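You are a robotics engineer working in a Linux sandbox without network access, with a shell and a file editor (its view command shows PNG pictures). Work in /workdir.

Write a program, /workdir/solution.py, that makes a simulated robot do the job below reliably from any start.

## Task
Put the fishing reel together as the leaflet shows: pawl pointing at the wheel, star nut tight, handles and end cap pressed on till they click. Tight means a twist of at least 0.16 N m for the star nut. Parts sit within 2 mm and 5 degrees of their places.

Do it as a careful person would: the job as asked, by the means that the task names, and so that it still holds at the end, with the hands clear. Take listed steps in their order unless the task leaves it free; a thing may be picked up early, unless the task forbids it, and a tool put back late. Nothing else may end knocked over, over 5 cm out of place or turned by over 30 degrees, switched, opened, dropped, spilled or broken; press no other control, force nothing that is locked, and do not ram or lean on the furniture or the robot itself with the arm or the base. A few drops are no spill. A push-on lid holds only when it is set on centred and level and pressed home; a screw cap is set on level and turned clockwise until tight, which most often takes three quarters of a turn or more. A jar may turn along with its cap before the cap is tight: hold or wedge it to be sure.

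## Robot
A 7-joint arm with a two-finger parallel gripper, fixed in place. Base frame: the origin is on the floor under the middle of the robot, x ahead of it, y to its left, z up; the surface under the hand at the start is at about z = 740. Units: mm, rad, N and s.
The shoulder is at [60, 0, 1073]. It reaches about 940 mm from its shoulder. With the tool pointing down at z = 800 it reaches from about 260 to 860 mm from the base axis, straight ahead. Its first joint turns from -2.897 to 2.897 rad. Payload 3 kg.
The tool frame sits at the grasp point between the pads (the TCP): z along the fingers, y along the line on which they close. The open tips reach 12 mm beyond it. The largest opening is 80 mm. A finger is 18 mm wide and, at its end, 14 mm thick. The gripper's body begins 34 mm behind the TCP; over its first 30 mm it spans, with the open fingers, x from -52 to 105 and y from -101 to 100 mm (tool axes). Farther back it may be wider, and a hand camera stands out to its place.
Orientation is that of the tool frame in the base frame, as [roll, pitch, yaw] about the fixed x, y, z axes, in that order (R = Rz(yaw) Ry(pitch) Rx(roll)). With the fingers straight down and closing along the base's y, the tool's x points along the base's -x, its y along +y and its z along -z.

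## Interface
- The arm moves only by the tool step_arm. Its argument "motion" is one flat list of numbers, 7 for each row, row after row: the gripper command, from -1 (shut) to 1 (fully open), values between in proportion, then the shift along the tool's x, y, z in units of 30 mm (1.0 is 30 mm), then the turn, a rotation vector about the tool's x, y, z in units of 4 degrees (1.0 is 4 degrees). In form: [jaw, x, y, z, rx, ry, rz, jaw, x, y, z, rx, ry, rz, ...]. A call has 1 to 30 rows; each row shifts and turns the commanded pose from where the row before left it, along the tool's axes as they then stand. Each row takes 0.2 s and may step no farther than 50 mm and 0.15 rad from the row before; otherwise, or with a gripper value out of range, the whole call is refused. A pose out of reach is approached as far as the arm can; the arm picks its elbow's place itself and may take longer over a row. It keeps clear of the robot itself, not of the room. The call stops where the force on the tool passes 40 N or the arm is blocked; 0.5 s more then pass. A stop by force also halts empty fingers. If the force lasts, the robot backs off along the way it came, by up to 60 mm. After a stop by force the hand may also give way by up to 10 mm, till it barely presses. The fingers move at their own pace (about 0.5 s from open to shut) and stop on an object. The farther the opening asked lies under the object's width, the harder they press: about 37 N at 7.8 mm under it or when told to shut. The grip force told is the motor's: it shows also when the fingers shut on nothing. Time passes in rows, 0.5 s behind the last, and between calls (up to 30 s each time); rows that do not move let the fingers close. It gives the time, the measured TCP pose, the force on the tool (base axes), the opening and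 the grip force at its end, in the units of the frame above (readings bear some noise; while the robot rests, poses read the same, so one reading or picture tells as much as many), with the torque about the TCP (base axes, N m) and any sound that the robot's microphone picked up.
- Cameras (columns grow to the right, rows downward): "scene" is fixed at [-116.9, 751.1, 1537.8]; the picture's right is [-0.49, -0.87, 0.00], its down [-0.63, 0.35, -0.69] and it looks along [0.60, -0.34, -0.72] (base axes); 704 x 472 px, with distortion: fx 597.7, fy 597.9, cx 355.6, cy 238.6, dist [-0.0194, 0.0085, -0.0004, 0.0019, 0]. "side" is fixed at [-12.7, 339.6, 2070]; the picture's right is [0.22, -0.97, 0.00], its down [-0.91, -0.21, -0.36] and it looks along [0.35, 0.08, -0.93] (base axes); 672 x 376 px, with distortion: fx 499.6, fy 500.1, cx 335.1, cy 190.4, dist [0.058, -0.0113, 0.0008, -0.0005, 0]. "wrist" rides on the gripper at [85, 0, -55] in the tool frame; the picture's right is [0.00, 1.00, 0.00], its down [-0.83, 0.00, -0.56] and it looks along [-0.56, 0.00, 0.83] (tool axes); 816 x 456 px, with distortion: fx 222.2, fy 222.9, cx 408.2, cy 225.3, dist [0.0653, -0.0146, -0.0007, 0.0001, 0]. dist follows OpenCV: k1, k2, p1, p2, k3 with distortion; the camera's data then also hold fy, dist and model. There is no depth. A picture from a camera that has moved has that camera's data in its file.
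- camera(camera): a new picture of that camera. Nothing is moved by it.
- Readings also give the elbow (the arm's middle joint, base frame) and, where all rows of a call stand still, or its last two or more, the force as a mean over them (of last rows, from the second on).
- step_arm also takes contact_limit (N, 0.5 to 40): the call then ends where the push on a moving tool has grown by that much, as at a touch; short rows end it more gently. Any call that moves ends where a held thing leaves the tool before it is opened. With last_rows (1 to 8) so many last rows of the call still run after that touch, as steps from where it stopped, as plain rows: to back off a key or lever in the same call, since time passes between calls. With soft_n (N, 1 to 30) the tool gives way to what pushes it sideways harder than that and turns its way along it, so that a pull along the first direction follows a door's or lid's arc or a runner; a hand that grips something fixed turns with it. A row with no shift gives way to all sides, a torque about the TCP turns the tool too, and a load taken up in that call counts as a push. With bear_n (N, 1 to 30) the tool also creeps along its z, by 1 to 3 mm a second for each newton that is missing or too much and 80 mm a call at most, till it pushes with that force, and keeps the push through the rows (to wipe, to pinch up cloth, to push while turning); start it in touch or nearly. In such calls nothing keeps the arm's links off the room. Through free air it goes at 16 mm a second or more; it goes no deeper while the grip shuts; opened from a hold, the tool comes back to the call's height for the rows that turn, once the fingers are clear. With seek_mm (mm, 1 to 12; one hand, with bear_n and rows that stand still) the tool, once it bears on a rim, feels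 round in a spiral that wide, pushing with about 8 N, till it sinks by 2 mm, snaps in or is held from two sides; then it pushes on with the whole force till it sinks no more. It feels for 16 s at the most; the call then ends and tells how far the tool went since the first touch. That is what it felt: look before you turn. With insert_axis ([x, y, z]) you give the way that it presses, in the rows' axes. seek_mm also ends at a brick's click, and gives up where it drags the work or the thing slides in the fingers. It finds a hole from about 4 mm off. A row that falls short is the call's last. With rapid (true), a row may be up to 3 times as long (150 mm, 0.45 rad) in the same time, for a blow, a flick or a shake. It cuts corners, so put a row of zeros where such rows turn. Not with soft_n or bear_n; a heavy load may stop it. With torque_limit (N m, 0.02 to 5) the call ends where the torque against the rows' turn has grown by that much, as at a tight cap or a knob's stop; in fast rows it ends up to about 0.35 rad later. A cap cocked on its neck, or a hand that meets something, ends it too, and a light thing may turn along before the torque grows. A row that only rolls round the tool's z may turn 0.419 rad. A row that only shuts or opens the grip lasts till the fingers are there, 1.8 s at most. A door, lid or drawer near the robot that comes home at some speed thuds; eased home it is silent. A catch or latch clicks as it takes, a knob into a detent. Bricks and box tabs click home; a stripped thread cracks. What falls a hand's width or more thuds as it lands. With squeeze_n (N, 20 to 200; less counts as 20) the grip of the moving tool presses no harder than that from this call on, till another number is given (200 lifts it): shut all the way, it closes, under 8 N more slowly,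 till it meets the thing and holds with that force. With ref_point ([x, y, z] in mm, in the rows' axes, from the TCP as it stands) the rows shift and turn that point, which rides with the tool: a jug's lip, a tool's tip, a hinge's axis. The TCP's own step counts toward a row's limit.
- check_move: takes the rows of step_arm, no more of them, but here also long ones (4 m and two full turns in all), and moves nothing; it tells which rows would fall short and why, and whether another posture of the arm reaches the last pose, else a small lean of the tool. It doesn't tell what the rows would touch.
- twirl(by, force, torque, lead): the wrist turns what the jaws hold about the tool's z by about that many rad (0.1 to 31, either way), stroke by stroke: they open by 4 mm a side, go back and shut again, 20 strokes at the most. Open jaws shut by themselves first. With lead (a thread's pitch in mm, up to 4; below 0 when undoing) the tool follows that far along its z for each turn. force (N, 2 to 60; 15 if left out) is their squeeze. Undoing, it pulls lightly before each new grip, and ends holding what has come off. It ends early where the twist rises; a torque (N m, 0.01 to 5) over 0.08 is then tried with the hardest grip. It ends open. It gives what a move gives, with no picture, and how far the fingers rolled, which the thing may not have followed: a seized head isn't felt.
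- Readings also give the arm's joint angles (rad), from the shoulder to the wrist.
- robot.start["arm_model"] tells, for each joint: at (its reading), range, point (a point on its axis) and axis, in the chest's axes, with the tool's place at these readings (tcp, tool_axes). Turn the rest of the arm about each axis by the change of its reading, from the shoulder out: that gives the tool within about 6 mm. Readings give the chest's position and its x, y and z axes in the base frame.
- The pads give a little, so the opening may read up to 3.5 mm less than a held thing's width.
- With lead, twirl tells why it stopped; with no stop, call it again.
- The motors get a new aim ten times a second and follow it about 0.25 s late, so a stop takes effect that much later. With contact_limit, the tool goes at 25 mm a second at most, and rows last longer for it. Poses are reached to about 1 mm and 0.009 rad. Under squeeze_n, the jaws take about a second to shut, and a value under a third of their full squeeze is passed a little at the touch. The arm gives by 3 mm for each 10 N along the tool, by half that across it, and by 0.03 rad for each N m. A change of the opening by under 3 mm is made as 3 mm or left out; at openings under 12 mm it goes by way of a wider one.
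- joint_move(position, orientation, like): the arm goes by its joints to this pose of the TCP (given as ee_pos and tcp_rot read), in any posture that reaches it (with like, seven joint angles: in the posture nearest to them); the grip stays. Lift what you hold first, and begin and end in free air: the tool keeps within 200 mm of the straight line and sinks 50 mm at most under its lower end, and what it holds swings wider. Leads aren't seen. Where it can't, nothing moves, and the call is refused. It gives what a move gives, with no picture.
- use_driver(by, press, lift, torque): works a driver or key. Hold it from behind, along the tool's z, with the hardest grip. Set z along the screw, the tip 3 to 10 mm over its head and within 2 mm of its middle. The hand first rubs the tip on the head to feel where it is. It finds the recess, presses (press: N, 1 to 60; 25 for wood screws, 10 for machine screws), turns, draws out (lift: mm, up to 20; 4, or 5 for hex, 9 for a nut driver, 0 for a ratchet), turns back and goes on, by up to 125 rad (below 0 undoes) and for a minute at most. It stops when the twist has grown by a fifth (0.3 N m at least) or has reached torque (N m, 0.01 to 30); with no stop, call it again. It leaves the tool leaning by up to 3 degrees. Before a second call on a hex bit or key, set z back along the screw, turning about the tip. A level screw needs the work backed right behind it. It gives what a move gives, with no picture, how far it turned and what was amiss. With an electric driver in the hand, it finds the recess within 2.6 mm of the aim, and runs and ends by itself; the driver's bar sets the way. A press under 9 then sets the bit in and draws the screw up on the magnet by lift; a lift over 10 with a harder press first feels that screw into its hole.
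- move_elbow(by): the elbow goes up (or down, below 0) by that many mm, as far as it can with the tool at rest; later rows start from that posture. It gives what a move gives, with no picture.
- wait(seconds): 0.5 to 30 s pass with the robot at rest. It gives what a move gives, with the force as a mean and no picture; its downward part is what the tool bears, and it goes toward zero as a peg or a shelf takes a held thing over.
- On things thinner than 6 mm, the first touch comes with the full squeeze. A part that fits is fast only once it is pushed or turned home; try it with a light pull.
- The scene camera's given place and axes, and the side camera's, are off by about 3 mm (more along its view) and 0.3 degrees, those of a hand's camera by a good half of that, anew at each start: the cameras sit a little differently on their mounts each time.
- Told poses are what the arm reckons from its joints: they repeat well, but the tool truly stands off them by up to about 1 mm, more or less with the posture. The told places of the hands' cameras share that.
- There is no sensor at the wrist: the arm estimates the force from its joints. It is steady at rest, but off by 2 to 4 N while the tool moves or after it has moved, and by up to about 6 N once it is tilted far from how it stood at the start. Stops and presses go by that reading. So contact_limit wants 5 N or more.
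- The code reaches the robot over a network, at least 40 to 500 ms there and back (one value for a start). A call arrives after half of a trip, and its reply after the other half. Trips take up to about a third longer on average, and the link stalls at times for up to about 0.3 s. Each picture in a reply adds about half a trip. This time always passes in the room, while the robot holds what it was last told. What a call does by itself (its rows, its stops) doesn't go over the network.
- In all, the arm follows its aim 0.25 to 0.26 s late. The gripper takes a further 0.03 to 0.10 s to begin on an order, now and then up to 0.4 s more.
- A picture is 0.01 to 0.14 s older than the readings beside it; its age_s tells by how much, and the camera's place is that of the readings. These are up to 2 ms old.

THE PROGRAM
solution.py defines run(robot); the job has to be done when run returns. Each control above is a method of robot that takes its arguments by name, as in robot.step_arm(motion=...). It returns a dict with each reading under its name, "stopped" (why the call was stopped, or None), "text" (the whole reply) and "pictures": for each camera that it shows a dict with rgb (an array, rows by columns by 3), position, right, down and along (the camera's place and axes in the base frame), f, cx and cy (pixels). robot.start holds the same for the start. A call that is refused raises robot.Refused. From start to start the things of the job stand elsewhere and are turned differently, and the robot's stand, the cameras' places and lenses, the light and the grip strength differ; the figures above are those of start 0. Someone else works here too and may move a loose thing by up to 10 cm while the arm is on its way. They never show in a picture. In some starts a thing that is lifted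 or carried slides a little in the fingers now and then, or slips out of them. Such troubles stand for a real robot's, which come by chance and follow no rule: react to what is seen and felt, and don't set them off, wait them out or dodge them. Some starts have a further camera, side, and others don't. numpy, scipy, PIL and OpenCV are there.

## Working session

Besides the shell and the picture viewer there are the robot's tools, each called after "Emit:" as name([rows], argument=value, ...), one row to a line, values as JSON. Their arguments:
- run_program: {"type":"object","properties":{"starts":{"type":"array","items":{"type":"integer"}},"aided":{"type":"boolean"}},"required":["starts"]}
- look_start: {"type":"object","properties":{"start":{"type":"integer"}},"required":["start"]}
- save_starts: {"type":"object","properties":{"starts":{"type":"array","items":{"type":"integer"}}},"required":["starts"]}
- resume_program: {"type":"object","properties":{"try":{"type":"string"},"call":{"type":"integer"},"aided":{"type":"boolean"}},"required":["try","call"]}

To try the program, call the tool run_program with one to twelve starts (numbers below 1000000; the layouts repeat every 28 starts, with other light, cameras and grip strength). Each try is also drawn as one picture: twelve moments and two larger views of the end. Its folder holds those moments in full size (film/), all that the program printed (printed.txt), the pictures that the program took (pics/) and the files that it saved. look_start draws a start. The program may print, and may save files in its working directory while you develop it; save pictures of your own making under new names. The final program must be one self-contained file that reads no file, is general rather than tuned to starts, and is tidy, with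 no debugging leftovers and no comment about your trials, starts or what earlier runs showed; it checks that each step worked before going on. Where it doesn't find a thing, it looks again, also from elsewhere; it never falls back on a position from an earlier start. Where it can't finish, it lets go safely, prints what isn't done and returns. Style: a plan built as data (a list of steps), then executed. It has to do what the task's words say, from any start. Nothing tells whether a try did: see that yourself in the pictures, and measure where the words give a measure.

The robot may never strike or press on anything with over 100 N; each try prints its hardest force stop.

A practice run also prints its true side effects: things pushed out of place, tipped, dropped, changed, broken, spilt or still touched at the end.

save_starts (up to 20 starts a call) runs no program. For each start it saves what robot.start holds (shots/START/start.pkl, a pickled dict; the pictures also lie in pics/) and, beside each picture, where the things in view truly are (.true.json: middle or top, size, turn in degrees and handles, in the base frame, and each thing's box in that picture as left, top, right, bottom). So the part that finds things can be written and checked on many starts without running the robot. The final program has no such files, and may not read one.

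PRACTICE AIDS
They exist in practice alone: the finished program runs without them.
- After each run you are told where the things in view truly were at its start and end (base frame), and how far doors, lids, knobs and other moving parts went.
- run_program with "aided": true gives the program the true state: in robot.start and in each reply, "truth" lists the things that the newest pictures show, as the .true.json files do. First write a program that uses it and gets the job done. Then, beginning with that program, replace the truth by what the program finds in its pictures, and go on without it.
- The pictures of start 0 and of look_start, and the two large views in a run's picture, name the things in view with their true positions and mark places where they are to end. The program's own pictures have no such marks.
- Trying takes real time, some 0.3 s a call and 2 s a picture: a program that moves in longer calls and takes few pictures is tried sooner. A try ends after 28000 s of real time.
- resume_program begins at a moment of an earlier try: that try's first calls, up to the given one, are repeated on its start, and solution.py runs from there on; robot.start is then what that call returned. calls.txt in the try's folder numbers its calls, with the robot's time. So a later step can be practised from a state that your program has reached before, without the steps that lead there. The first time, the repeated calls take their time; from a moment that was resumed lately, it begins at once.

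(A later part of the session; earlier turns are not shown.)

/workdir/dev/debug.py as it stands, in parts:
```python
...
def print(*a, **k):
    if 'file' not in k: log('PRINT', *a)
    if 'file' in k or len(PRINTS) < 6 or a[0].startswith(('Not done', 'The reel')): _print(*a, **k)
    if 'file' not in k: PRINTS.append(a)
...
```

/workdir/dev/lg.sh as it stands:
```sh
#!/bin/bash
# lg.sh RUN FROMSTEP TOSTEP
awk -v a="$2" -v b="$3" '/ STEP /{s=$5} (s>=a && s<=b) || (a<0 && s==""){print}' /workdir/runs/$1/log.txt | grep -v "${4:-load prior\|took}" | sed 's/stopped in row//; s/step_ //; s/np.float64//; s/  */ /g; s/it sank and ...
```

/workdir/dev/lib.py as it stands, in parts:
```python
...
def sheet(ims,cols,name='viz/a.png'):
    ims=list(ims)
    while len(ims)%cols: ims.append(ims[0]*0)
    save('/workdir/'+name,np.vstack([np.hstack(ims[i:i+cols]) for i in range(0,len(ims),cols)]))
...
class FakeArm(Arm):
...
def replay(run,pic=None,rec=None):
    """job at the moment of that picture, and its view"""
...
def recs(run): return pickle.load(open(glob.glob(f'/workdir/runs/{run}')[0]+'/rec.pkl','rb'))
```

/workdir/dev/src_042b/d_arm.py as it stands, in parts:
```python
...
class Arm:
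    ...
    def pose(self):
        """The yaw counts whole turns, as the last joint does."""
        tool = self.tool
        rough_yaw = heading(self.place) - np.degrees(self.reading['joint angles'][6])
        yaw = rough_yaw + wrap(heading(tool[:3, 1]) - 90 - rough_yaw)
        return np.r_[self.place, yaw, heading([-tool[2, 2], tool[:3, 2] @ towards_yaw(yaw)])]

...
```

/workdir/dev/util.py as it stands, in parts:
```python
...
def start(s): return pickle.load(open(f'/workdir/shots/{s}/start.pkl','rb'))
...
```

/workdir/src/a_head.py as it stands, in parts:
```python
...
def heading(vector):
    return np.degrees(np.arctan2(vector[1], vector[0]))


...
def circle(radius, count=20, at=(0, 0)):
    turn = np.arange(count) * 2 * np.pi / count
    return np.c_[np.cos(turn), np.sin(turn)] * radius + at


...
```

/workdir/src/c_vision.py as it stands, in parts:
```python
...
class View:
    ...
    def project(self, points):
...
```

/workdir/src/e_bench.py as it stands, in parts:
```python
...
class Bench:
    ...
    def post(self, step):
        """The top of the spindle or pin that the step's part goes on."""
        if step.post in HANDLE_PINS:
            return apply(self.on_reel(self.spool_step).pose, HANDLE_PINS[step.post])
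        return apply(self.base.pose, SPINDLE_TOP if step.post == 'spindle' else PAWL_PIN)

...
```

Emit:
run_program(starts=[119,120,121,122,123,124,125,126,127,128,129,130], aided=true)

```text
start 119: the program ran to its end; ended at 656 s after 2458 calls; force stops 0; side effects: none; picture: runs/043_start119/film.png
truly, at the start (base frame, mm): toothed click wheel middle [505.0, 292.0, 745.0], turned -128.0 degrees; ball bearing middle [690.0, 390.0, 759.0], turned -90.0 degrees; wooden spool middle [382.0, 97.0, 763.0], turned -165.0 degrees; ball bearing middle [690.0, 290.0, 759.0], turned -90.0 degrees; leather drag washer middle [694.0, 342.0, 757.0], turned -91.0 degrees; black drag collar middle [572.0, 448.0, 744.0], turned 72.0 degrees; red pawl middle [413.0, 265.0, 746.0], turned 153.0 degrees; star nut middle [413.0, 448.0, 746.0], turned -64.0 degrees; brass end cap middle [513.0, -28.0, 749.0], turned -14.0 degrees; cream handle middle [541.0, -177.0, 751.0], turned -9.0 degrees; cream handle middle [658.0, -159.0, 751.0], turned -18.0 degrees
truly, at the end (base frame, mm): toothed click wheel middle [650.0, 120.0, 785.0], turned -148.0 degrees; ball bearing middle [690.0, 390.0, 759.0], turned -90.0 degrees; wooden spool middle [650.0, 121.0, 818.0], turned -90.0 degrees; ball bearing middle [650.0, 120.0, 794.0], turned -111.0 degrees; leather drag washer middle [694.0, 342.0, 757.0], turned -91.0 degrees; black drag collar middle [572.0, 448.0, 744.0], turned 72.0 degrees; red pawl middle [650.0, 85.0, 782.0], turned -90.0 degrees; star nut middle [413.0, 448.0, 746.0], turned -64.0 degrees; brass end cap middle [513.0, -28.0, 749.0], turned -14.0 degrees; cream handle middle [541.0, -177.0, 751.0], turned -9.0 degrees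; cream handle middle [658.0, -159.0, 751.0], turned -18.0 degrees
bearing on the spindle: the fingers landed on something beside the bearing
bearing on the spindle: the fingers landed on something beside the bearing
bearing on the spindle: no bearing is seen
bearing on the spindle: no bearing is seen
bearing on the spindle: no bearing is seen
bearing on the spindle: no bearing is seen
Not done: bearing on the spindle, washer on the spindle, collar on the spindle, star nut on the spindle, handle on the right pin, handle on the left pin, end cap on the spindle
clock 655.5 real 912 cpu 166

start 120: the program ran to its end; ended at 810 s after 397 calls; force stops 0; side effects: none; picture: runs/043_start120/film.png
truly, at the start (base frame, mm): toothed click wheel middle [457.0, 555.0, 745.0], turned -169.0 degrees; ball bearing middle [424.0, 693.0, 759.0], turned -45.0 degrees; wooden spool middle [767.0, 353.0, 763.0], turned 82.0 degrees; ball bearing middle [495.0, 622.0, 759.0], turned -45.0 degrees; leather drag washer middle [461.0, 661.0, 757.0], turned -47.0 degrees; black drag collar middle [354.0, 699.0, 744.0], turned 169.0 degrees; red pawl middle [276.0, 493.0, 746.0], turned 64.0 degrees; star nut middle [363.0, 480.0, 746.0], turned 128.0 degrees; brass end cap middle [497.0, 240.0, 749.0], turned 84.0 degrees; cream handle middle [431.0, 307.0, 751.0], turned 99.0 degrees; cream handle middle [618.0, 288.0, 751.0], turned 60.0 degrees
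truly, at the end (base frame, mm): toothed click wheel middle [587.0, 474.0, 785.0], turned 167.0 degrees; ball bearing middle [587.0, 474.0, 838.0], turned -79.0 degrees; wooden spool middle [588.0, 474.0, 817.0], turned 135.0 degrees; ball bearing middle [587.0, 474.0, 794.0], turned -64.0 degrees; leather drag washer middle [587.0, 474.0, 844.0], turned -66.0 degrees; black drag collar middle [587.0, 474.0, 851.0], turned 179.0 degrees; red pawl middle [612.0, 450.0, 782.0], turned -45.0 degrees; star nut middle [587.0, 474.0, 862.0], turned 100.0 degrees; brass end cap middle [587.0, 474.0, 880.0], turned 84.0 degrees; cream handle middle [550.0, 512.0, 840.0], turned 147.0 degrees; cream handle middle [625.0, 435.0, 840.0], turned -103.0 degrees
The reel is put together.
clock 809.6 real 905 cpu 48

start 121: the program ran to its end; ended at 724 s after 356 calls; force stops 0; side effects: none; picture: runs/043_start121/film.png
truly, at the start (base frame, mm): toothed click wheel middle [521.0, 114.0, 745.0], turned -42.0 degrees; ball bearing middle [740.0, 290.0, 759.0], turned -90.0 degrees; wooden spool middle [739.0, -163.0, 763.0], turned -3.0 degrees; ball bearing middle [740.0, 190.0, 759.0], turned -90.0 degrees; leather drag washer middle [749.0, 238.0, 757.0], turned -81.0 degrees; black drag collar middle [673.0, 364.0, 744.0], turned 145.0 degrees; red pawl middle [457.0, 120.0, 746.0], turned 30.0 degrees; star nut middle [483.0, 197.0, 746.0], turned -103.0 degrees; brass end cap middle [614.0, -94.0, 749.0], turned -114.0 degrees; cream handle middle [478.0, -31.0, 751.0], turned 166.0 degrees; cream handle middle [582.0, -248.0, 751.0], turned 86.0 degrees
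truly, at the end (base frame, mm): toothed click wheel middle [700.0, 20.0, 785.0], turned -47.0 degrees; ball bearing middle [700.0, 21.0, 839.0], turned -92.0 degrees; wooden spool middle [700.0, 20.0, 818.0], turned -90.0 degrees; ball bearing middle [700.0, 20.0, 794.0], turned -112.0 degrees; leather drag washer middle [700.0, 21.0, 845.0], turned -84.0 degrees; black drag collar middle [700.0, 21.0, 851.0], turned 126.0 degrees; red pawl middle [699.0, -14.0, 782.0], turned -88.0 degrees; star nut middle [700.0, 20.0, 863.0], turned -110.0 degrees; brass end cap middle [700.0, 20.0, 880.0], turned -164.0 degrees; cream handle middle [700.0, 74.0, 840.0], turned 120.0 degrees; cream handle middle [700.0, -34.0, 840.0], turned -90.0 degrees
The reel is put together.
clock 723.4 real 873 cpu 53

start 122: the program ran to its end; ended at 725 s after 370 calls; force stops 0; side effects: none; picture: runs/043_start122/film.png
truly, at the start (base frame, mm): toothed click wheel middle [311.0, 676.0, 745.0], turned 19.0 degrees; ball bearing middle [318.0, 799.0, 759.0], turned -45.0 degrees; wooden spool middle [709.0, 411.0, 763.0], turned 17.0 degrees; ball bearing middle [389.0, 728.0, 759.0], turned -45.0 degrees; leather drag washer middle [357.0, 766.0, 757.0], turned -42.0 degrees; black drag collar middle [253.0, 750.0, 744.0], turned 61.0 degrees; red pawl middle [319.0, 611.0, 746.0], turned 44.0 degrees; star nut middle [229.0, 625.0, 746.0], turned 27.0 degrees; brass end cap middle [573.0, 478.0, 749.0], turned -123.0 degrees; cream handle middle [496.0, 359.0, 751.0], turned 140.0 degrees; cream handle middle [551.0, 274.0, 751.0], turned -158.0 degrees
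truly, at the end (base frame, mm): toothed click wheel middle [481.0, 580.0, 785.0], turned -43.0 degrees; ball bearing middle [481.0, 580.0, 839.0], turned -52.0 degrees; wooden spool middle [481.0, 580.0, 818.0], turned -46.0 degrees; ball bearing middle [481.0, 580.0, 794.0], turned -74.0 degrees; leather drag washer middle [480.0, 580.0, 845.0], turned -51.0 degrees; black drag collar middle [481.0, 580.0, 851.0], turned 37.0 degrees; red pawl middle [505.0, 556.0, 782.0], turned -44.0 degrees; star nut middle [481.0, 580.0, 863.0], turned -5.0 degrees; brass end cap middle [481.0, 580.0, 880.0], turned 152.0 degrees; cream handle middle [443.0, 618.0, 840.0], turned 169.0 degrees; cream handle middle [519.0, 541.0, 840.0], turned -82.0 degrees
The reel is put together.
clock 724.8 real 890 cpu 50

start 123: the program ran to its end; ended at 795 s after 438 calls; force stops 0; side effects: none; picture: runs/043_start123/film.png
truly, at the start (base frame, mm): toothed click wheel middle [484.0, 104.0, 745.0], turned -102.0 degrees; ball bearing middle [690.0, 290.0, 759.0], turned -90.0 degrees; wooden spool middle [580.0, -294.0, 763.0], turned -16.0 degrees; ball bearing middle [690.0, 190.0, 759.0], turned -90.0 degrees; leather drag washer middle [695.0, 246.0, 756.0], turned -90.0 degrees; black drag collar middle [521.0, 182.0, 744.0], turned 43.0 degrees; red pawl middle [385.0, 191.0, 746.0], turned 38.0 degrees; star nut middle [477.0, 310.0, 746.0], turned -147.0 degrees; brass end cap middle [649.0, -104.0, 749.0], turned 133.0 degrees; cream handle middle [526.0, -157.0, 751.0], turned -52.0 degrees; cream handle middle [442.0, -306.0, 751.0], turned 22.0 degrees
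truly, at the end (base frame, mm): toothed click wheel middle [650.0, 20.0, 785.0], turned -106.0 degrees; ball bearing middle [650.0, 20.0, 794.0], turned -111.0 degrees; wooden spool middle [651.0, 20.0, 818.0], turned -89.0 degrees; ball bearing middle [650.0, 20.0, 839.0], turned -29.0 degrees; leather drag washer middle [650.0, 20.0, 845.0], turned 175.0 degrees; black drag collar middle [650.0, 20.0, 851.0], turned 25.0 degrees; red pawl middle [650.0, -14.0, 782.0], turned -90.0 degrees; star nut middle [650.0, 20.0, 863.0], turned -169.0 degrees; brass end cap middle [650.0, 20.0, 880.0], turned 53.0 degrees; cream handle middle [650.0, 74.0, 840.0], turned 121.0 degrees; cream handle middle [652.0, -34.0, 840.0], turned -143.0 degrees
The reel is put together.
clock 794.6 real 927 cpu 62

start 124: the program ran to its end; ended at 830 s after 395 calls; force stops 0; side effects: none; picture: runs/043_start124/film.png
truly, at the start (base frame, mm): toothed click wheel middle [651.0, 227.0, 745.0], turned 49.0 degrees; ball bearing middle [740.0, 290.0, 759.0], turned -90.0 degrees; wooden spool middle [704.0, -322.0, 763.0], turned 95.0 degrees; ball bearing middle [740.0, 190.0, 759.0], turned -90.0 degrees; leather drag washer middle [754.0, 245.0, 757.0], turned -84.0 degrees; black drag collar middle [824.0, 97.0, 744.0], turned -89.0 degrees; red pawl middle [573.0, 80.0, 746.0], turned 158.0 degrees; star nut middle [474.0, 265.0, 746.0], turned 32.0 degrees; brass end cap middle [660.0, -177.0, 749.0], turned -70.0 degrees; cream handle middle [600.0, -200.0, 751.0], turned 100.0 degrees; cream handle middle [462.0, -247.0, 751.0], turned 19.0 degrees
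truly, at the end (base frame, mm): toothed click wheel middle [700.0, 20.0, 785.0], turned 28.0 degrees; ball bearing middle [700.0, 20.0, 794.0], turned -99.0 degrees; wooden spool middle [700.0, 20.0, 818.0], turned 91.0 degrees; ball bearing middle [700.0, 20.0, 839.0], turned -111.0 degrees; leather drag washer middle [700.0, 20.0, 845.0], turned -163.0 degrees; black drag collar middle [700.0, 20.0, 851.0], turned -94.0 degrees; red pawl middle [700.0, -15.0, 782.0], turned -88.0 degrees; star nut middle [700.0, 20.0, 862.0], turned 10.0 degrees; brass end cap middle [700.0, 20.0, 880.0], turned -64.0 degrees; cream handle middle [701.0, -34.0, 840.0], turned -119.0 degrees; cream handle middle [699.0, 74.0, 839.0], turned -75.0 degrees
The reel is put together.
clock 829.6 real 939 cpu 55

start 125: the program ran to its end; ended at 957 s after 478 calls; force stops 0; side effects: none; picture: runs/043_start125/film.png
truly, at the start (base frame, mm): toothed click wheel middle [627.0, 135.0, 745.0], turned -171.0 degrees; ball bearing middle [690.0, 240.0, 759.0], turned -90.0 degrees; wooden spool middle [684.0, -317.0, 763.0], turned -165.0 degrees; ball bearing middle [690.0, 140.0, 759.0], turned -90.0 degrees; leather drag washer middle [701.0, 189.0, 757.0], turned -90.0 degrees; black drag collar middle [502.0, 94.0, 744.0], turned 6.0 degrees; red pawl middle [568.0, 113.0, 746.0], turned 86.0 degrees; star nut middle [586.0, 288.0, 746.0], turned -32.0 degrees; brass end cap middle [522.0, -193.0, 749.0], turned -125.0 degrees; cream handle middle [543.0, -306.0, 751.0], turned 22.0 degrees; cream handle middle [450.0, -284.0, 751.0], turned 100.0 degrees
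truly, at the end (base frame, mm): toothed click wheel middle [650.0, -30.0, 785.0], turned 174.0 degrees; ball bearing middle [651.0, -30.0, 839.0], turned -120.0 degrees; wooden spool middle [650.0, -31.0, 818.0], turned -90.0 degrees; ball bearing middle [650.0, -30.0, 794.0], turned -108.0 degrees; leather drag washer middle [650.0, -30.0, 845.0], turned -104.0 degrees; black drag collar middle [650.0, -30.0, 851.0], turned 13.0 degrees; red pawl middle [650.0, -64.0, 782.0], turned -91.0 degrees; star nut middle [650.0, -30.0, 863.0], turned -60.0 degrees; brass end cap middle [650.0, -30.0, 880.0], turned -120.0 degrees; cream handle middle [650.0, 23.0, 840.0], turned -86.0 degrees; cream handle middle [650.0, -85.0, 840.0], turned -121.0 degrees
handle on the right pin: the handle slipped out of the fingers
handle on the right pin: the handle slipped out of the fingers
handle on the left pin: the part is not on its post
The reel is put together.
clock 956.6 real 1121 cpu 85

start 126: the program ran to its end; ended at 678 s after 353 calls; force stops 0; side effects: none; picture: runs/043_start126/film.png
truly, at the start (base frame, mm): toothed click wheel middle [584.0, 219.0, 745.0], turned -81.0 degrees; ball bearing middle [740.0, 340.0, 759.0], turned -90.0 degrees; wooden spool middle [644.0, -309.0, 763.0], turned -23.0 degrees; ball bearing middle [740.0, 240.0, 759.0], turned -90.0 degrees; leather drag washer middle [740.0, 290.0, 757.0], turned -90.0 degrees; black drag collar middle [668.0, 234.0, 744.0], turned 158.0 degrees; red pawl middle [512.0, 232.0, 746.0], turned 119.0 degrees; star nut middle [650.0, 482.0, 746.0], turned 131.0 degrees; brass end cap middle [694.0, -81.0, 749.0], turned 56.0 degrees; cream handle middle [582.0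, -15.0, 751.0], turned 159.0 degrees; cream handle middle [605.0, -154.0, 751.0], turned -49.0 degrees
truly, at the end (base frame, mm): toothed click wheel middle [700.0, 70.0, 785.0], turned -100.0 degrees; ball bearing middle [700.0, 70.0, 839.0], turned -113.0 degrees; wooden spool middle [700.0, 70.0, 818.0], turned 89.0 degrees; ball bearing middle [700.0, 70.0, 794.0], turned -110.0 degrees; leather drag washer middle [700.0, 71.0, 845.0], turned -98.0 degrees; black drag collar middle [700.0, 70.0, 851.0], turned -174.0 degrees; red pawl middle [700.0, 36.0, 782.0], turned -88.0 degrees; star nut middle [700.0, 70.0, 863.0], turned 130.0 degrees; brass end cap middle [700.0, 70.0, 880.0], turned 14.0 degrees; cream handle middle [701.0, 124.0, 840.0], turned 99.0 degrees; cream handle middle [699.0, 16.0, 840.0], turned -122.0 degrees
The reel is put together.
clock 677.7 real 825 cpu 52

start 127: the program ran to its end; ended at 727 s after 429 calls; force stops 0; side effects: none; picture: runs/043_start127/film.png
truly, at the start (base frame, mm): toothed click wheel middle [670.0, 74.0, 745.0], turned 36.0 degrees; ball bearing middle [740.0, 190.0, 759.0], turned -90.0 degrees; wooden spool middle [823.0, -419.0, 763.0], turned 44.0 degrees; ball bearing middle [740.0, 90.0, 759.0], turned -90.0 degrees; leather drag washer middle [740.0, 140.0, 757.0], turned -90.0 degrees; black drag collar middle [557.0, -75.0, 744.0], turned -69.0 degrees; red pawl middle [585.0, 70.0, 746.0], turned 90.0 degrees; star nut middle [475.0, 154.0, 746.0], turned 102.0 degrees; brass end cap middle [539.0, -172.0, 749.0], turned 95.0 degrees; cream handle middle [475.0, -125.0, 751.0], turned 177.0 degrees; cream handle middle [619.0, -373.0, 751.0], turned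 -50.0 degrees
truly, at the end (base frame, mm): toothed click wheel middle [700.0, -80.0, 785.0], turned 23.0 degrees; ball bearing middle [700.0, -80.0, 838.0], turned -90.0 degrees; wooden spool middle [700.0, -81.0, 817.0], turned -90.0 degrees; ball bearing middle [700.0, -80.0, 794.0], turned -33.0 degrees; leather drag washer middle [701.0, -80.0, 844.0], turned -90.0 degrees; black drag collar middle [700.0, -80.0, 851.0], turned -69.0 degrees; red pawl middle [700.0, -115.0, 782.0], turned -91.0 degrees; star nut middle [700.0, -80.0, 863.0], turned 112.0 degrees; brass end cap middle [700.0, -80.0, 880.0], turned 100.0 degrees; cream handle middle [701.0, -135.0, 840.0], turned -121.0 degrees; cream handle middle [700.0, -27.0, 840.0], turned 120.0 degrees
bearing on the spindle: the part is not on its post
The reel is put together.
clock 727.3 real 859 cpu 59

start 128: the program ran to its end; ended at 814 s after 383 calls; force stops 0; side effects: none; picture: runs/043_start128/film.png
truly, at the start (base frame, mm): toothed click wheel middle [392.0, 452.0, 745.0], turned 148.0 degrees; ball bearing middle [429.0, 688.0, 758.0], turned -46.0 degrees; wooden spool middle [781.0, 274.0, 763.0], turned 63.0 degrees; ball bearing middle [495.0, 622.0, 759.0], turned -45.0 degrees; leather drag washer middle [463.0, 660.0, 757.0], turned -46.0 degrees; black drag collar middle [385.0, 598.0, 744.0], turned -163.0 degrees; red pawl middle [475.0, 425.0, 746.0], turned 114.0 degrees; star nut middle [295.0, 429.0, 746.0], turned 59.0 degrees; brass end cap middle [646.0, 240.0, 749.0], turned -43.0 degrees; cream handle middle [666.0, 180.0, 751.0], turned -59.0 degrees; cream handle middle [547.0, 152.0, 751.0], turned 107.0 degrees
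truly, at the end (base frame, mm): toothed click wheel middle [587.0, 474.0, 785.0], turned 128.0 degrees; ball bearing middle [587.0, 474.0, 839.0], turned -138.0 degrees; wooden spool middle [587.0, 473.0, 818.0], turned 135.0 degrees; ball bearing middle [587.0, 474.0, 794.0], turned -41.0 degrees; leather drag washer middle [586.0, 474.0, 845.0], turned -65.0 degrees; black drag collar middle [587.0, 474.0, 851.0], turned -168.0 degrees; red pawl middle [611.0, 449.0, 782.0], turned -42.0 degrees; star nut middle [587.0, 474.0, 863.0], turned 40.0 degrees; brass end cap middle [587.0, 474.0, 880.0], turned -43.0 degrees; cream handle middle [626.0, 435.0, 840.0], turned -71.0 degrees; cream handle middle [549.0, 511.0, 840.0], turned 172.0 degrees
The reel is put together.
clock 813.9 real 1028 cpu 56

start 129: the program ran to its end; ended at 750 s after 434 calls; force stops 0; side effects: none; picture: runs/043_start129/film.png
truly, at the start (base frame, mm): toothed click wheel middle [565.0, 138.0, 745.0], turned 146.0 degrees; ball bearing middle [690.0, 290.0, 759.0], turned -90.0 degrees; wooden spool middle [396.0, -61.0, 763.0], turned -169.0 degrees; ball bearing middle [690.0, 190.0, 759.0], turned -90.0 degrees; leather drag washer middle [695.0, 246.0, 756.0], turned -86.0 degrees; black drag collar middle [521.0, 50.0, 744.0], turned 30.0 degrees; red pawl middle [486.0, 184.0, 746.0], turned -114.0 degrees; star nut middle [384.0, 94.0, 746.0], turned 7.0 degrees; brass end cap middle [527.0, -2.0, 749.0], turned 179.0 degrees; cream handle middle [631.0, -133.0, 751.0], turned 44.0 degrees; cream handle middle [702.0, -270.0, 751.0], turned -136.0 degrees
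truly, at the end (base frame, mm): toothed click wheel middle [650.0, 20.0, 785.0], turned 63.0 degrees; ball bearing middle [650.0, 20.0, 839.0], turned -161.0 degrees; wooden spool middle [650.0, 20.0, 818.0], turned -90.0 degrees; ball bearing middle [650.0, 20.0, 794.0], turned -96.0 degrees; leather drag washer middle [650.0, 20.0, 845.0], turned -167.0 degrees; black drag collar middle [650.0, 20.0, 851.0], turned 46.0 degrees; red pawl middle [650.0, -15.0, 782.0], turned -89.0 degrees; star nut middle [650.0, 20.0, 863.0], turned 0.0 degrees; brass end cap middle [650.0, 20.0, 880.0], turned 175.0 degrees; cream handle middle [650.0, -34.0, 840.0], turned -146.0 degrees; cream handle middle [651.0, 74.0, 839.0], turned -161.0 degrees
bearing on the spindle: the bearing slipped out of the fingers
The reel is put together.
clock 750.4 real 887 cpu 68

start 130: the program ran to its end; ended at 741 s after 349 calls; force stops 0; side effects: none; picture: runs/043_start130/film.png
truly, at the start (base frame, mm): toothed click wheel middle [514.0, 133.0, 745.0], turned 12.0 degrees; ball bearing middle [690.0, 240.0, 759.0], turned -90.0 degrees; wooden spool middle [610.0, -228.0, 763.0], turned -175.0 degrees; ball bearing middle [690.0, 140.0, 759.0], turned -90.0 degrees; leather drag washer middle [696.0, 191.0, 757.0], turned -84.0 degrees; black drag collar middle [520.0, 324.0, 744.0], turned 118.0 degrees; red pawl middle [514.0, 58.0, 746.0], turned 125.0 degrees; star nut middle [594.0, 253.0, 746.0], turned -118.0 degrees; brass end cap middle [486.0, -20.0, 749.0], turned -88.0 degrees; cream handle middle [470.0, -185.0, 751.0], turned 175.0 degrees; cream handle middle [487.0, -317.0, 751.0], turned -40.0 degrees
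truly, at the end (base frame, mm): toothed click wheel middle [650.0, -30.0, 785.0], turned 22.0 degrees; ball bearing middle [650.0, -30.0, 838.0], turned -136.0 degrees; wooden spool middle [650.0, -30.0, 818.0], turned -92.0 degrees; ball bearing middle [650.0, -30.0, 794.0], turned -108.0 degrees; leather drag washer middle [650.0, -30.0, 844.0], turned -100.0 degrees; black drag collar middle [650.0, -30.0, 851.0], turned 88.0 degrees; red pawl middle [650.0, -65.0, 782.0], turned -90.0 degrees; star nut middle [650.0, -30.0, 863.0], turned -120.0 degrees; brass end cap middle [650.0, -30.0, 880.0], turned -85.0 degrees; cream handle middle [649.0, -84.0, 840.0], turned -122.0 degrees; cream handle middle [652.0, 24.0, 840.0], turned 120.0 degrees
The reel is put together.
clock 740.7 real 854 cpu 51
```

```bash
cd /workdir && W=130 dev/lg.sh 043_start119 4 4 | head -36; grep -E "survey|sight" runs/043_start119/log.txt | head -2 | cut -c1-250
```

```text
171 p24 211s STEP 4 bearing on the spindle
180 p27 226s sight {'bearing': [[689.0, 389.0, 755.0]]}
181 p27 226s check: would fall short: row 4, 5, 6, 7 (row 4: joint 1 at its end (1 is at the shoulder); short by 23.0 mm and 0.017
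182 p27 226s plan grasp [689. 388.8 768.5 30. 16. ] (True,)
184 p28 233s measure bearing 1 0.94 [689.6 390.1 759. ] lean 0 ERR [-0.4 0.1 0. ] tilt 0
185 p28 233s check: would fall short: row 4, 5, 6, 7 (row 4: joint 1 at its end (1 is at the shoulder); short by 0.0 mm and 0.052 
186 p28 233s plan grasp [689.6 390.1 769. 30. 8. ] (True,)
189 p28 239s [689.3 388.2 782.3] F [ 1.2 -1.3 1.3] w 36.8 ['out of reach, approached as far as the arm can: row 3 (row 3: joint 1,
189 p28 239s PRINT bearing on the spindle: the fingers landed on something beside the bearing
190 p28 239s check: would fall short: row 3, 4, 5, 6, 7 (row 3: joint 1, 2 at its end (1 is at the shoulder); short by 2.0 mm and 
191 p28 239s check: would fall short: row 3, 4, 5, 6, 7 (row 3: joint 1 at its end (1 is at the shoulder); short by 2.0 mm and 0.3
192 p28 239s check: would fall short: row 3, 4, 5, 6, 7 (row 3: joint 1, 2 at its end (1 is at the shoulder); short by 3.0 mm and 
193 p28 239s check: would fall short: row 3, 4, 5, 6, 7 (row 3: joint 1, 2 at its end (1 is at the shoulder); short by 1.0 mm and 
194 p28 239s check: would fall short: row 3, 4, 5, 6, 7 (row 3: joint 1, 2 at its end (1 is at the shoulder); short by 1.0 mm and 
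195 p28 239s check: would fall short: row 3, 4, 5, 6, 7, 8, 9 (row 3: joint 1, 2 at its end (1 is at the shoulder); short by 1.0 m
196 p28 239s check: would fall short: row 4, 5, 6, 7 (row 4: joint 1, 2 at its end (1 is at the shoulder); short by 2.0 mm and 0.2
197 p28 239s check: would fall short: row 4, 5, 6, 7 (row 4: joint 1 at its end (1 is at the shoulder); short by 3.0 mm and 0.244 
198 p28 239s check: would fall short: row 4, 5, 6, 7 (row 4: joint 1, 2 at its end (1 is at the shoulder); short by 1.0 mm and 0.4
199 p28 239s check: would fall short: row 3, 4, 5, 6, 7, 8, 9 (row 3: joint 1 at its end (1 is at the shoulder); short by 2.0 mm a
200 p28 239s check: would fall short: row 3, 4, 5, 6, 7 (row 3: joint 1, 2 at its end (1 is at the shoulder); short by 3.0 mm and 
201 p28 239s check: would fall short: row 3, 4, 5, 6, 7 (row 3: joint 1, 2 at its end (1 is at the shoulder); short by 3.0 mm and 
201 p28 239s plan grasp None (True,)
202 p28 239s check: would fall short: row 3, 4, 5, 6, 7 (row 3: joint 1, 2 at its end (1 is at the shoulder); short by 2.0 mm and 
203 p28 239s check: would fall short: row 3, 4, 5, 6, 7 (row 3: joint 1 at its end (1 is at the shoulder); short by 2.0 mm and 0.3
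204 p28 239s check: would fall short: row 3, 4, 5, 6, 7 (row 3: joint 1, 2 at its end (1 is at the shoulder); short by 3.0 mm and 
205 p28 239s check: would fall short: row 3, 4, 5, 6, 7 (row 3: joint 1, 2 at its end (1 is at the shoulder); short by 3.0 mm and 
206 p28 239s check: would fall short: row 3, 4, 5, 6, 7 (row 3: joint 1, 2 at its end (1 is at the shoulder); short by 1.0 mm and 
207 p28 239s check: would fall short: row 3, 4, 5, 6, 7 (row 3: joint 1, 2 at its end (1 is at the shoulder); short by 1.0 mm and 
208 p28 239s check: would fall short: row 3, 4, 5, 6, 7, 8, 9 (row 3: joint 1, 2 at its end (1 is at the shoulder); short by 1.0 m
209 p28 239s check: would fall short: row 3, 4, 5, 6, 7, 8, 9 (row 3: joint 1, 2 at its end (1 is at the shoulder); short by 1.0 m
210 p28 239s check: would fall short: row 4, 5, 6, 7 (row 4: joint 1, 2 at its end (1 is at the shoulder); short by 2.0 mm and 0.2
211 p28 239s check: would fall short: row 4, 5, 6, 7 (row 4: joint 1 at its end (1 is at the shoulder); short by 3.0 mm and 0.244 
212 p28 239s check: would fall short: row 4, 5, 6, 7 (row 4: joint 1, 2 at its end (1 is at the shoulder); short by 1.0 mm and 0.4
213 p28 239s check: would fall short: row 3, 4, 5, 6, 7, 8, 9 (row 3: joint 1 at its end (1 is at the shoulder); short by 2.0 mm a
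213 p28 239s plan grasp None (False,)
214 p28 239s check: would fall short: row 3, 4, 5, 6, 7 (row 3: joint 1 at its end (1 is at the shoulder); short by 2.0 mm and 0.3
 20 p7 24s   sight {'spool': [1], ' wheel': [0], 'pawl': [6], 'earing': [1, 0], 'washer': [0], 'collar': [0], 'ar nut': [1], 'handle': [1, 1, 243], 'nd cap': [1]}
 20 p7 24s survey base [649.7 119.5 740. ] -0.2 leaflet [124.4  88.6   0. ] {'spool': 1, ' wheel': 1, 'pawl': 1, 'earing': 2, 'washer': 1, 'collar': 1, 'ar nut': 1, 'handle': 3, 'nd cap': 1} cam [-1.  -0.1 -1.5]
```

```bash
cd /workdir && export OMP_NUM_THREADS=1 && cat > dev/t61.py <<'E'
exec(open('/workdir/dev/lib.py').read())
for r in recs('043_start119'):
    if r['tag']=='look' and 13<r['pic']<31: a=FakeArm(r); print(r['pic'],r['step'],a.pose.round(),np.array(r['reading']['joint angles']),np.array(r['reading']['elbow']).round(),round(heading(a.place)))
for d in sorted(glob.glob('/workdir/runs/043_*'))+sorted(glob.glob('/workdir/runs/037_*')):
    R=[r for r in recs(d.split('/')[-1]) if r['tag']=='look']
    dev=np.array([np.degrees(r['reading']['joint angles'][0])-heading(r['reading']['ee_pos']) for r in R]); q3=np.degrees([r['reading']['joint angles'][2] for r in R])
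    print(d[-3:],int(dev.min()),int(dev.max()),'q3',int(q3.min()),int(q3.max()),end=' | ')
E
python3 dev/t61.py; python3 -c "
import pickle;s=pickle.load(open('/workdir/shots/0/start.pkl','rb'));print(s['arm_model']['range'], s['arm_model']['axis'])"
```

```text
14 1 [650.  79. 796.  90.  27.] [ 2.15 -1.09 -2.12  2.   -0.71  0.65 -1.21] [ 285. -211. 1181.] 7
15 1 [649.  78. 830.  90.  27.] [ 2.11 -1.05 -2.05  2.02 -0.68  0.69 -1.2 ] [ 273. -213. 1198.] 7
16 2 [690. 390. 826.  30.  12.] [ 2.86 -1.38 -1.9   1.47 -1.46  1.1   0.64] [ 384.  -13. 1108.] 29
17 2 [690. 290. 823.  30.  -0.] [ 2.68 -1.49 -1.74  1.51 -1.48  1.42  0.51] [ 379.  -68. 1084.] 23
18 2 [650. 120. 916.  10.  -0.] [ 2.17 -1.31 -1.61  1.91 -1.33  1.45  0.74] [ 301. -206. 1152.] 11
19 2 [651. 120. 888.  10.   0.] [ 2.18 -1.31 -1.67  1.92 -1.35  1.38  0.74] [ 303. -205. 1147.] 10
20 2 [651. 119. 923.  10.   0.] [ 2.17 -1.27 -1.62  1.91 -1.3   1.42  0.73] [ 298. -204. 1164.] 10
21 3 [380.  95. 843.  15. -12.] [ 1.7  -1.25 -1.64  2.67 -1.3   1.39  0.9 ] [ 182. -288. 1167.] 14
22 3 [650. 120. 948.  90. -12.] [ 2.26 -1.25 -1.57  1.85 -1.38  1.65 -0.62] [ 314. -180. 1172.] 10
23 3 [650. 118. 849.  90. -12.] [ 2.28 -1.35 -1.72  1.88 -1.52  1.55 -0.57] [ 325. -182. 1130.] 10
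24 3 [649. 118. 884.  90. -12.] [ 2.27 -1.31 -1.67  1.88 -1.47  1.58 -0.59] [ 321. -182. 1147.] 10
25 4 [ 524.  333. 1030.  -28.  -15.] [ 2.47 -1.01 -1.55  1.88 -0.76  1.4   1.62] [ 320. -102. 1242.] 32
26 4 [ 590.  109. 1031.   10.  -25.] [ 2.27 -1.12 -1.53  1.67 -0.85  1.92  0.67] [ 305. -164. 1214.] 10
27 4 [ 608. -124. 1029.   49.  -15.] [ 1.8  -1.22 -1.4   1.85 -1.26  1.88 -0.3 ] [ 206. -265. 1196.] -12
28 4 [688. 390. 824.  30.  16.] [ 2.8  -1.46 -1.82  1.52 -1.62  1.1   0.69] [ 385.  -30. 1087.] 30
29 4 [689. 388. 782.  30.   8.] [ 2.85 -1.73 -1.62  1.38 -1.8   1.38  0.6 ] [ 382.   -9. 1019.] 29
30 4 [689. 388. 782.  30.   8.] [ 2.85 -1.73 -1.62  1.38 -1.8   1.38  0.6 ] [ 382.   -9. 1019.] 29
119 -3 134 q3 -121 6 | 120 -49 58 q3 -57 53 | 121 -49 68 q3 -63 43 | 122 -61 35 q3 -28 65 | 123 -41 81 q3 -70 43 | 124 -53 66 q3 -62 49 | 125 -36 71 q3 -64 26 | 126 -50 64 q3 -60 57 | 127 -49 71 q3 -66 41 | 128 -54 71 q3 -64 60 | 129 -43 80 q3 -69 35 | 130 -78 77 q3 -68 68 | 100 -57 62 q3 -61 63 | 101 -41 80 q3 -69 38 | 102 -69 87 q3 -78 69 | 103 -70 48 q3 -44 73 | 104 -55 62 q3 -61 65 | 105 -58 48 q3 -44 64 | 106 -69 83 q3 -70 67 | t86 -56 60 q3 -59 64 | t92 -47 60 q3 -59 50 | t97 -70 83 q3 -85 62 | t98 -12 74 q3 -89 3 | t99 -59 74 q3 -69 66 | [[-2.86234, 2.86234], [-1.72788, 1.72788], [-2.86234, 2.86234], [0.10472, 3.03687], [-2.86234, 2.86234], [-0.57596, 3.12414], [-3.64774, 2.07694]] [[0.0, 0.0, 1.0], [-0.4842, 0.875, 0.0], [-0.2931, -0.1622, 0.9422], [-0.4942, 0.8693, -0.0041], [0.7989, 0.4523, -0.3965], [-0.4924, 0.8704, 0.0009], [-0.0004, 0.0008, -1.0]]
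```

```bash
cd /workdir && export OMP_NUM_THREADS=1 && sed -i 's/13<r\[.pic.\]<31/r["pic"]<14/; /^for d in/,$d' dev/t61.py && python3 dev/t61.py; cat dev/resume.py
```

```text
2 None [ 417.  216. 1031.   27.  -15.] [ 0.58 -0.19 -0.04  2.35  0.01  1.24  0.06] [  80.    9. 1399.] 27
3 None [ 457. -110. 1030.  -13.  -15.] [ 0.15 -0.22 -0.4   2.37 -0.09  1.24  0.04] [  70.  -31. 1398.] -14
4 None [ 463.   83. 1029.   10.  -15.] [ 0.36 -0.21 -0.16  2.38 -0.03  1.23  0.05] [  77.   -7. 1399.] 10
5 None [ 388.  266. 1030.   35.  -15.] [ 0.64 -0.18  0.04  2.34  0.02  1.24  0.06] [  79.   18. 1399.] 34
6 None [ 669.  315. 1030.  -50.  -15.] [ 0.49  0.51 -0.11  1.45  0.32  1.28  1.16] [ 263.   99. 1308.] 25
7 None [ 736.  -60. 1032.   70.  -15.] [ 0.04  0.49 -0.08  1.49 -0.23  1.25 -1.18] [ 280.    3. 1314.] -5
8 0 [505. 293. 810.  30.  -0.] [ 0.46  0.42  0.11  2.27 -0.1   0.45  0.13] [ 240.   99. 1327.] 30
9 0 [649. 120. 916.  10.   0.] [ 0.22  0.35 -0.02  2.02  0.    0.76  0.03] [ 242.   39. 1341.] 10
10 0 [649. 120. 849.  10.   1.] [ 0.21  0.47 -0.01  2.03  0.01  0.62  0.02] [ 273.   45. 1316.] 10
11 0 [649. 120. 884.  10.   1.] [ 0.21  0.41 -0.01  2.04  0.    0.69  0.02] [ 256.   42. 1331.] 10
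12 1 [407. 269. 816. -28.  28.] [ 2.03  0.66 -1.03  2.65  0.47  0.14  1.12] [  23.  234. 1297.] 33
13 1 [649.  78. 829.  90.  28.] [ 2.11 -1.05 -2.05  2.02 -0.67  0.69 -1.21] [ 273. -214. 1197.] 7
# usage: resume.py RUN PIC|sN experiment.py  -> writes solution.py with the job's state embedded; prints the call to resume at
import sys,glob,pickle,base64,subprocess,zlib
run,at,exp=sys.argv[1:4]
R=pickle.load(open(glob.glob(f'/workdir/runs/{run}')[0]+'/rec.pkl','rb'))
r=[r for r in R if (r['tag']=='step' and r['step']==int(at[1:]) if at[0]=='s' else r['tag']=='look' and r['pic']==int(at))][0]
r=dict(r); r.pop('truth')
src=''.join(open(f).read() for f in sorted(glob.glob('/workdir/src/*.py')))+open('/workdir/dev/debug.py').read()
src+=f'''
import base64,zlib
STATE=pickle.loads(zlib.decompress(base64.b64decode({base64.b64encode(zlib.compress(pickle.dumps(r)))!r})))
def restore(robot):
    r=STATE; KN={{k.name:k for k in PARTS}}; st=dict(r['reading']); st.update(robot.start); st.setdefault('arm_model',dict(point=[[60,0,0]])); st.setdefault('chest position',[0,0,1073]); robot.start=st
    j=Job(robot); b=j.bench; j.arm.opening=r['opening']; j.arm.load=r['load'] and Thing(KN[r['load'][0]].shape,r['load'][1])
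    b.base,b.rack,b.leaflet=(Thing(k.shape,r[n]) for k,n in ((BASE,'base'),(RACK,'rack'),(LEAFLET,'leaflet')))
    b.table_outline=r['outline']; b.loose={{KN[n]:[Thing(KN[n].shape,p) for p in v] for n,v in r['loose'].items()}}; b.mounted={{PLAN[i]:p for i,p in r['mounted'].items()}}
    j.eye.shift,j.eye.table_tone=r['shift'],r['tone']; STEP[0]=r['step']; b.home=[PLAN[i] for i in r.get('home',range(r['step'] or 0))]; b.fallen={{KN[n] for n in r.get('fallen',[])}}; j.eye.base_fits=r.get('fits',3)
    for k,v in r.get('extra',{{}}).items(): setattr(*(lambda o,a:(getattr(j,o),a))(*k.split('.')),v)
    return j
def _run(robot): experiment(restore(robot))
def tr(name):
    SPY.camera(camera='wrist'); return [(t['centre'],t['yaw'],t['tilt']) for t in SPY.truth if t['name'].endswith(name)]
'''+open(exp).read()
open('/workdir/solution.py','w').write(src); print('call',r['call'])
```

```bash
cd /workdir && W=110 dev/lg.sh 043_start119 2 2 "check\|load\|took" | head -14; W=110 dev/lg.sh 043_start125 8 9 "check\|load\|took\|plan\|base\|spool" | head -60
```

```text
 64 p15 99s STEP 2 bearing on the spindle
 65 p15 99s plan grasp [689.6 389. 769.1 30. 12. ] (True,)
 67 p16 104s measure bearing 1 0.93 [689.6 389.8 759. ] lean 0 ERR [-0.4 -0.2 0. ] tilt 0
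 68 p16 104s plan grasp [689.6 389.8 769. 30. 8. ] (True,)
 71 p16 110s [688.6 387.7 782.2] F [-0.3 -0.6 1.6] w 37.2 ['out of reach, approached as far as the arm can: ro
 71 p16 110s PRINT bearing on the spindle: the fingers landed on something beside the bearing
 83 p16 110s plan grasp None (True,)
 95 p16 110s plan grasp None (False,)
107 p16 110s plan viewing None 
108 p16 110s plan grasp [690.1 289.6 768.5 30. 0. ] (True,)
110 p17 119s measure bearing 1 0.96 [689.6 290.1 759. ] lean 0 ERR [-0.4 0.1 0. ] tilt 0
111 p17 119s plan grasp [689.6 290.1 769. 30. 0. ] (True,)
117 p17 128s plan mounting [649.3 120.2 849. 10. 0.2] 
119 p18 131s base [648.9 119.7 740. ] 0.0
241 p40 581s STEP 8 handle on the right pin
244 p41 586s measure handle 1 0.7 [ 542. -305.7 751.4] lean 88 ERR [-1. 0.3 0.4] tilt 88 dyaw 1
249 p41 595s [ 535.8 -308.3 752.1] F [ 0.7 -0.6 0.6] w 33.1 6: TOUCH 
253 p41 601s [ 574.6 -300. 774.8] F [ 0.4 0. -1.2] w 0.0 12: the held thing left the tool 
253 p41 601s release [ -55.9 -227.2 -66.1]
254 p41 603s PRINT handle on the right pin: the handle slipped out of the fingers
260 p43 611s inspect 0.08 None None
263 p44 616s measure handle 1 0.0 [ 588.9 -301.9 751.4] lean 88 ERR [ 38.9 -19.9 0.4] tilt 86 dyaw -49
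263 p44 616s measure handle 1 0.53 [ 549.5 -281.7 751.4] lean 87 ERR [-0.5 0.3 0.4] tilt 86 dyaw -82
263 p44 616s measure handle 1 0.2 [ 742.2 -314.3 755.5] lean 0 ERR [192.2 -32.3 4.5] tilt 86
266 p45 620s measure handle 2 0.59 [ 549.1 -281.1 751.4] lean 88 ERR [-0.9 0.9 0.4] tilt 86 dyaw -81
269 p46 629s measure handle 3 0.6 [ 551.1 -281.4 751.4] lean 87 ERR [1.1 0.6 0.4] tilt 86 dyaw -81
274 p46 638s [ 546.1 -276.3 754.6] F [ 0.5 -0.1 0.8] w 33.1 6: TOUCH 
278 p46 645s [ 600.3 -144.1 925.4] F [ 0.6 -0.8 0.5] w 0.0 15: the held thing left the tool ['heard: thud'] 
278 p46 645s release [-58.5 -79.4 75.8]
279 p46 646s PRINT handle on the right pin: the handle slipped out of the fingers
285 p48 654s inspect 0.06 None None
288 p49 659s measure handle 1 0.0 [ 598.2 -148.9 751.4] lean 87 ERR [ 13.2 160.1 0.4] tilt 86 dyaw -172
288 p49 659s measure handle 1 0.38 [590. -60.5 834.1] lean 88 ERR [ 5. 248.5 83.1] tilt 86 dyaw 172
288 p49 659s measure handle 1 0.26 [660.4 -99.5 834.1] lean 88 ERR [ 75.4 209.5 83.1] tilt 86 dyaw -21
291 p50 667s measure handle 2 0.2 [588.5 -64.4 834.1] lean 87 ERR [ 3.5 244.6 83.1] tilt 86 dyaw 176
291 p50 667s measure handle 2 0.4 [706.3 -60.3 834.1] lean 88 ERR [121.3 248.7 83.1] tilt 86 dyaw -71
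294 p51 676s measure handle 3 0.0 [715.7 -56.1 834.1] lean 88 ERR [130.7 252.9 83.1] tilt 86 dyaw 13
294 p51 676s measure handle 3 0.45 [ 795.2 -174. 751.4] lean 87 ERR [210.2 135. 0.4] tilt 86 dyaw -140
294 p51 676s measure handle 3 0.28 [798.3 82.7 766.2] lean 88 ERR [213.3 391.7 15.2] tilt 86 dyaw 111
297 p52 686s measure handle 4 0.0 None
297 p52 686s measure handle 4 0.0 None
297 p52 686s measure handle 4 0.15 [786.8 -89.7 773.4] lean 0 ERR [201.8 219.3 22.4] tilt 86
300 p53 697s measure handle 1 0.68 [ 449.7 -283.2 751.4] lean 88 ERR [-0.3 0.8 0.4] tilt 88 dyaw 0
306 p53 707s [ 451.2 -290.5 755.2] F [ 0.3 -1.7 0.9] w 33.1 6: TOUCH 
322 p55 733s [647.2 -87.1 847.9] F [-1.5 -1.2 2.8] w 21.3 5: TOUCH 
323 p56 733s release [ 0. 0. -15.8]
326 p57 737s inspect 0.71 0.5 [650.1 -83.7 840. ] lean 0 ERR [ 0.1 0.3 -1. ] tilt 0
333 p57 748s [651.2 -84.2 866.9] F [ 0. 0.7 12. ] w 0.0 
334 p57 749s [651.6 -84.3 866.4] F [ 0. 0.3 13.3] w 0.0 
335 p57 750s [651.5 -84.9 865.4] F [-0.4 -1.2 15.7] w 0.0 ['heard: snap'] 
336 p57 751s pressed -1.6
337 p58 751s inspect 0.74 -2.5 [650.4 -84.9 837. ] lean 2 ERR [-0.6 0.1 -1. ] tilt 2
340 p59 755s STEP 9 handle on the left pin
349 p62 767s sight {'handle': [[580.0, -323.0, 750.0], [814.0, 219.0, 750.0]]}
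352 p63 775s measure handle 1 0.63 [ 585.5 -308.5 751.4] lean 87 ERR [0.5 0.5 0.4] tilt 86 dyaw -91
357 p63 784s [ 587.6 -302.2 755.1] F [2.2 0.7 0.3] w 32.7 6: TOUCH 
371 p66 808s [645.1 30.5 852. ] F [0.1 0.9 1.4] w 20.9 5: TOUCH 
372 p67 808s release [ 0.1 -0.1 -15.2]
375 p68 811s inspect 0.39 0.5 [649.1 23.1 840. ] lean 2 ERR [-8.9 13.1 1. ] tilt 0
383 p68 823s [650.9 24.8 866.5] F [-0.4 1.2 9.5] w 0.0 
384 p68 824s [651.6 24.7 866.3] F [-0.6 0.8 13.3] w 0.0 
385 p68 825s [651.6 24.9 866. ] F [ 0. 1.4 16.7] w 0.0 
386 p68 826s [651.7 25.2 865.6] F [-0.7 1.3 18.8] w 0.0 
387 p68 827s [652. 25.4 865.4] F [-1.4 1.6 23. ] w 0.0 
388 p68 828s [652.6 25.4 865.3] F [-2.6 1.2 27.2] w 0.0 
389 p68 829s [652.9 25.5 865.2] F [-3. 2.6 30.8] w 0.0 
390 p68 831s pressed -1.8
391 p69 831s inspect 0.15 None None
397 p71 838s inspect 0.12 None None
397 p71 838s PRINT handle on the left pin: the part is not on its post
403 p73 845s inspect 0.11 None None
406 p74 850s measure handle 1 0.75 [658.8 8.6 838.2] lean 0 ERR [-0.2 -0.4 -0.8] tilt 0
409 p75 856s measure handle 2 0.69 [658.5 8.6 838.2] lean 0 ERR [-0.5 -0.4 -0.8] tilt 0
427 p77 888s [648.9 24.4 845.4] F [0.5 2.1 3. ] w 22.4 5: TOUCH 
```

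```bash
cd /workdir && grep -E "spool \[|STEP [89]|release|viewing" runs/043_start125/log.txt | tail -32 | sed 's/np.float64//; s/  */ /g' | cut -c1-100
```

```text
255 p41 603s plan viewing [649.9 -29.7 926. 0. 0. ] 
257 p42 607s spool [0.7 0.2] [90.1] [90]
258 p42 607s plan viewing [650. -84. 916.5 0. 0. ] 
264 p44 616s plan viewing [ 549.5 -281.7 796.4 -30. 0. ] 
277 p46 641s plan viewing [649.8 -29.5 926. 0. 0. ] 
278 p46 645s release [-58.5 -79.4 75.8]
280 p46 646s plan viewing [649.8 -29.5 926. 30. 0. ] 
282 p47 650s spool [0.6 0.2] [89.9] [90]
283 p47 650s plan viewing [649.8 -83.7 916.5 0. 0. ] 
289 p49 659s plan viewing [590. -60.5 879.1 0. 0. ] 
309 p53 710s plan viewing [649.8 -29.6 926. 0. 0. ] 
311 p54 715s spool [0.8 0.7] [90.1] [90]
323 p56 733s release [ 0. 0. -15.8]
338 p58 751s plan viewing [649.7 -29.5 926. 0. 0. ] 
340 p59 755s spool [0.6 0.3] [89.3] [90]
340 p59 755s STEP 9 handle on the left pin
340 p59 755s plan viewing None 
360 p63 787s plan viewing [649.7 -29.6 926. 0. 0. ] 
362 p64 792s spool [0.8 0.6] [89.2] [90]
372 p67 808s release [ 0.1 -0.1 -15.2]
392 p69 831s plan viewing [649.6 -29.8 926. 0. 0. ] 
394 p70 834s spool [0.7 0.4] [89.8] [90]
395 p70 834s plan viewing [649.8 24.3 916.5 0. 0. ] 
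398 p71 838s plan viewing [649.6 -30. 926. 0. 0. ] 
400 p72 841s spool [0.7 0.4] [89.8] [90]
401 p72 841s plan viewing [649.8 24.5 916.5 0. 0. ] 
416 p75 867s plan viewing [649.6 -30. 956. 0. 0. ] 
418 p76 872s spool [0.8 0.7] [89.8] [90]
428 p78 888s release [ -0.2 0.7 -17.3]
442 p80 905s plan viewing [649.4 -29.8 926. 0. 0. ] 
444 p81 908s spool [0.8 0.7] [89.8] [90]
462 p84 936s release [ 0.2 0.7 -7.4]
```

```bash
cd /workdir && export OMP_NUM_THREADS=1 && awk '$1>=362 && $1<=376' runs/043_start125/log.txt | sed 's/np.float64//; s/  */ /g' | cut -c1-150; cat > dev/t62.py <<'E'
exec(open('/workdir/dev/lib.py').read())
ims=[]
for pic in map(int,sys.argv[2:]):
    j,v=replay(sys.argv[1],pic); b=j.bench; c=v.project(b.post(j.step)[None])[0]; size=320; k=2
    M=np.array([[-k,0,size/2+k*c[0]],[0,-k,size/2+k*c[1]]]); im=cv2.warpAffine(v.p['rgb'],M,(size,size),flags=cv2.INTER_CUBIC)
    cv2.circle(im,(size//2,size//2),2,(255,0,255),-1); cv2.putText(im,f'p{pic}',(2,14),0,.5,(255,0,255)); ims.append(im)
sheet(ims,4)
E
python3 dev/t62.py 043_start125 65 66 67 68
```

```text
362 p64 792s base [649.7 -29.6 740. ] 0.0
362 p64 792s spool [0.8 0.6] [89.2] [90]
363 p64 792s plan mounting [648.8 27.6 846.1 -60. 55.2] 
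365 p65 797s load prior [16.1 0. 15.4]
365 p65 797s load [0.13, 0.38] [14.5 0.1 24.5] [654.4 19.3 874.1] lean 9 ERR [-4.6 7.3 -4.9] tilt 38
365 p65 797s base [649.7 -29.7 740. ] 0.5
366 p65 797s plan mounting [646.2 31. 851.4 -60. 46. ] 
368 p66 800s load prior [14.5 0.1 24.5]
368 p66 800s load [0.43, 0.46] [14.3 0.3 24.4] [650.1 24.8 878.7] lean 1 ERR [-4.9 7.8 -3.3] tilt 29
368 p66 800s base [649.3 -29.9 740. ] 0.4
371 p66 808s step_ [645.1 30.5 852. ] F [0.1 0.9 1.4] w 20.9 stopped in row 5: TOUCH 
372 p67 808s load prior [14.3 0.3 24.4]
372 p67 808s load [0.31, 0.37] [14.1 1.1 24. ] [650. 24.2 840.8] lean 0 ERR [-5. 9.2 -4.2] tilt 36
372 p67 808s release [ 0.1 -0.1 -15.2]
375 p68 811s base [649.6 -29.8 740. ] 0.2
375 p68 811s inspect 0.39 0.5 [649.1 23.1 840. ] lean 2 ERR [-8.9 13.1 1. ] tilt 0
376 p68 811s plan pressing [650.2 24.4 867. 0. 0. ] 
```

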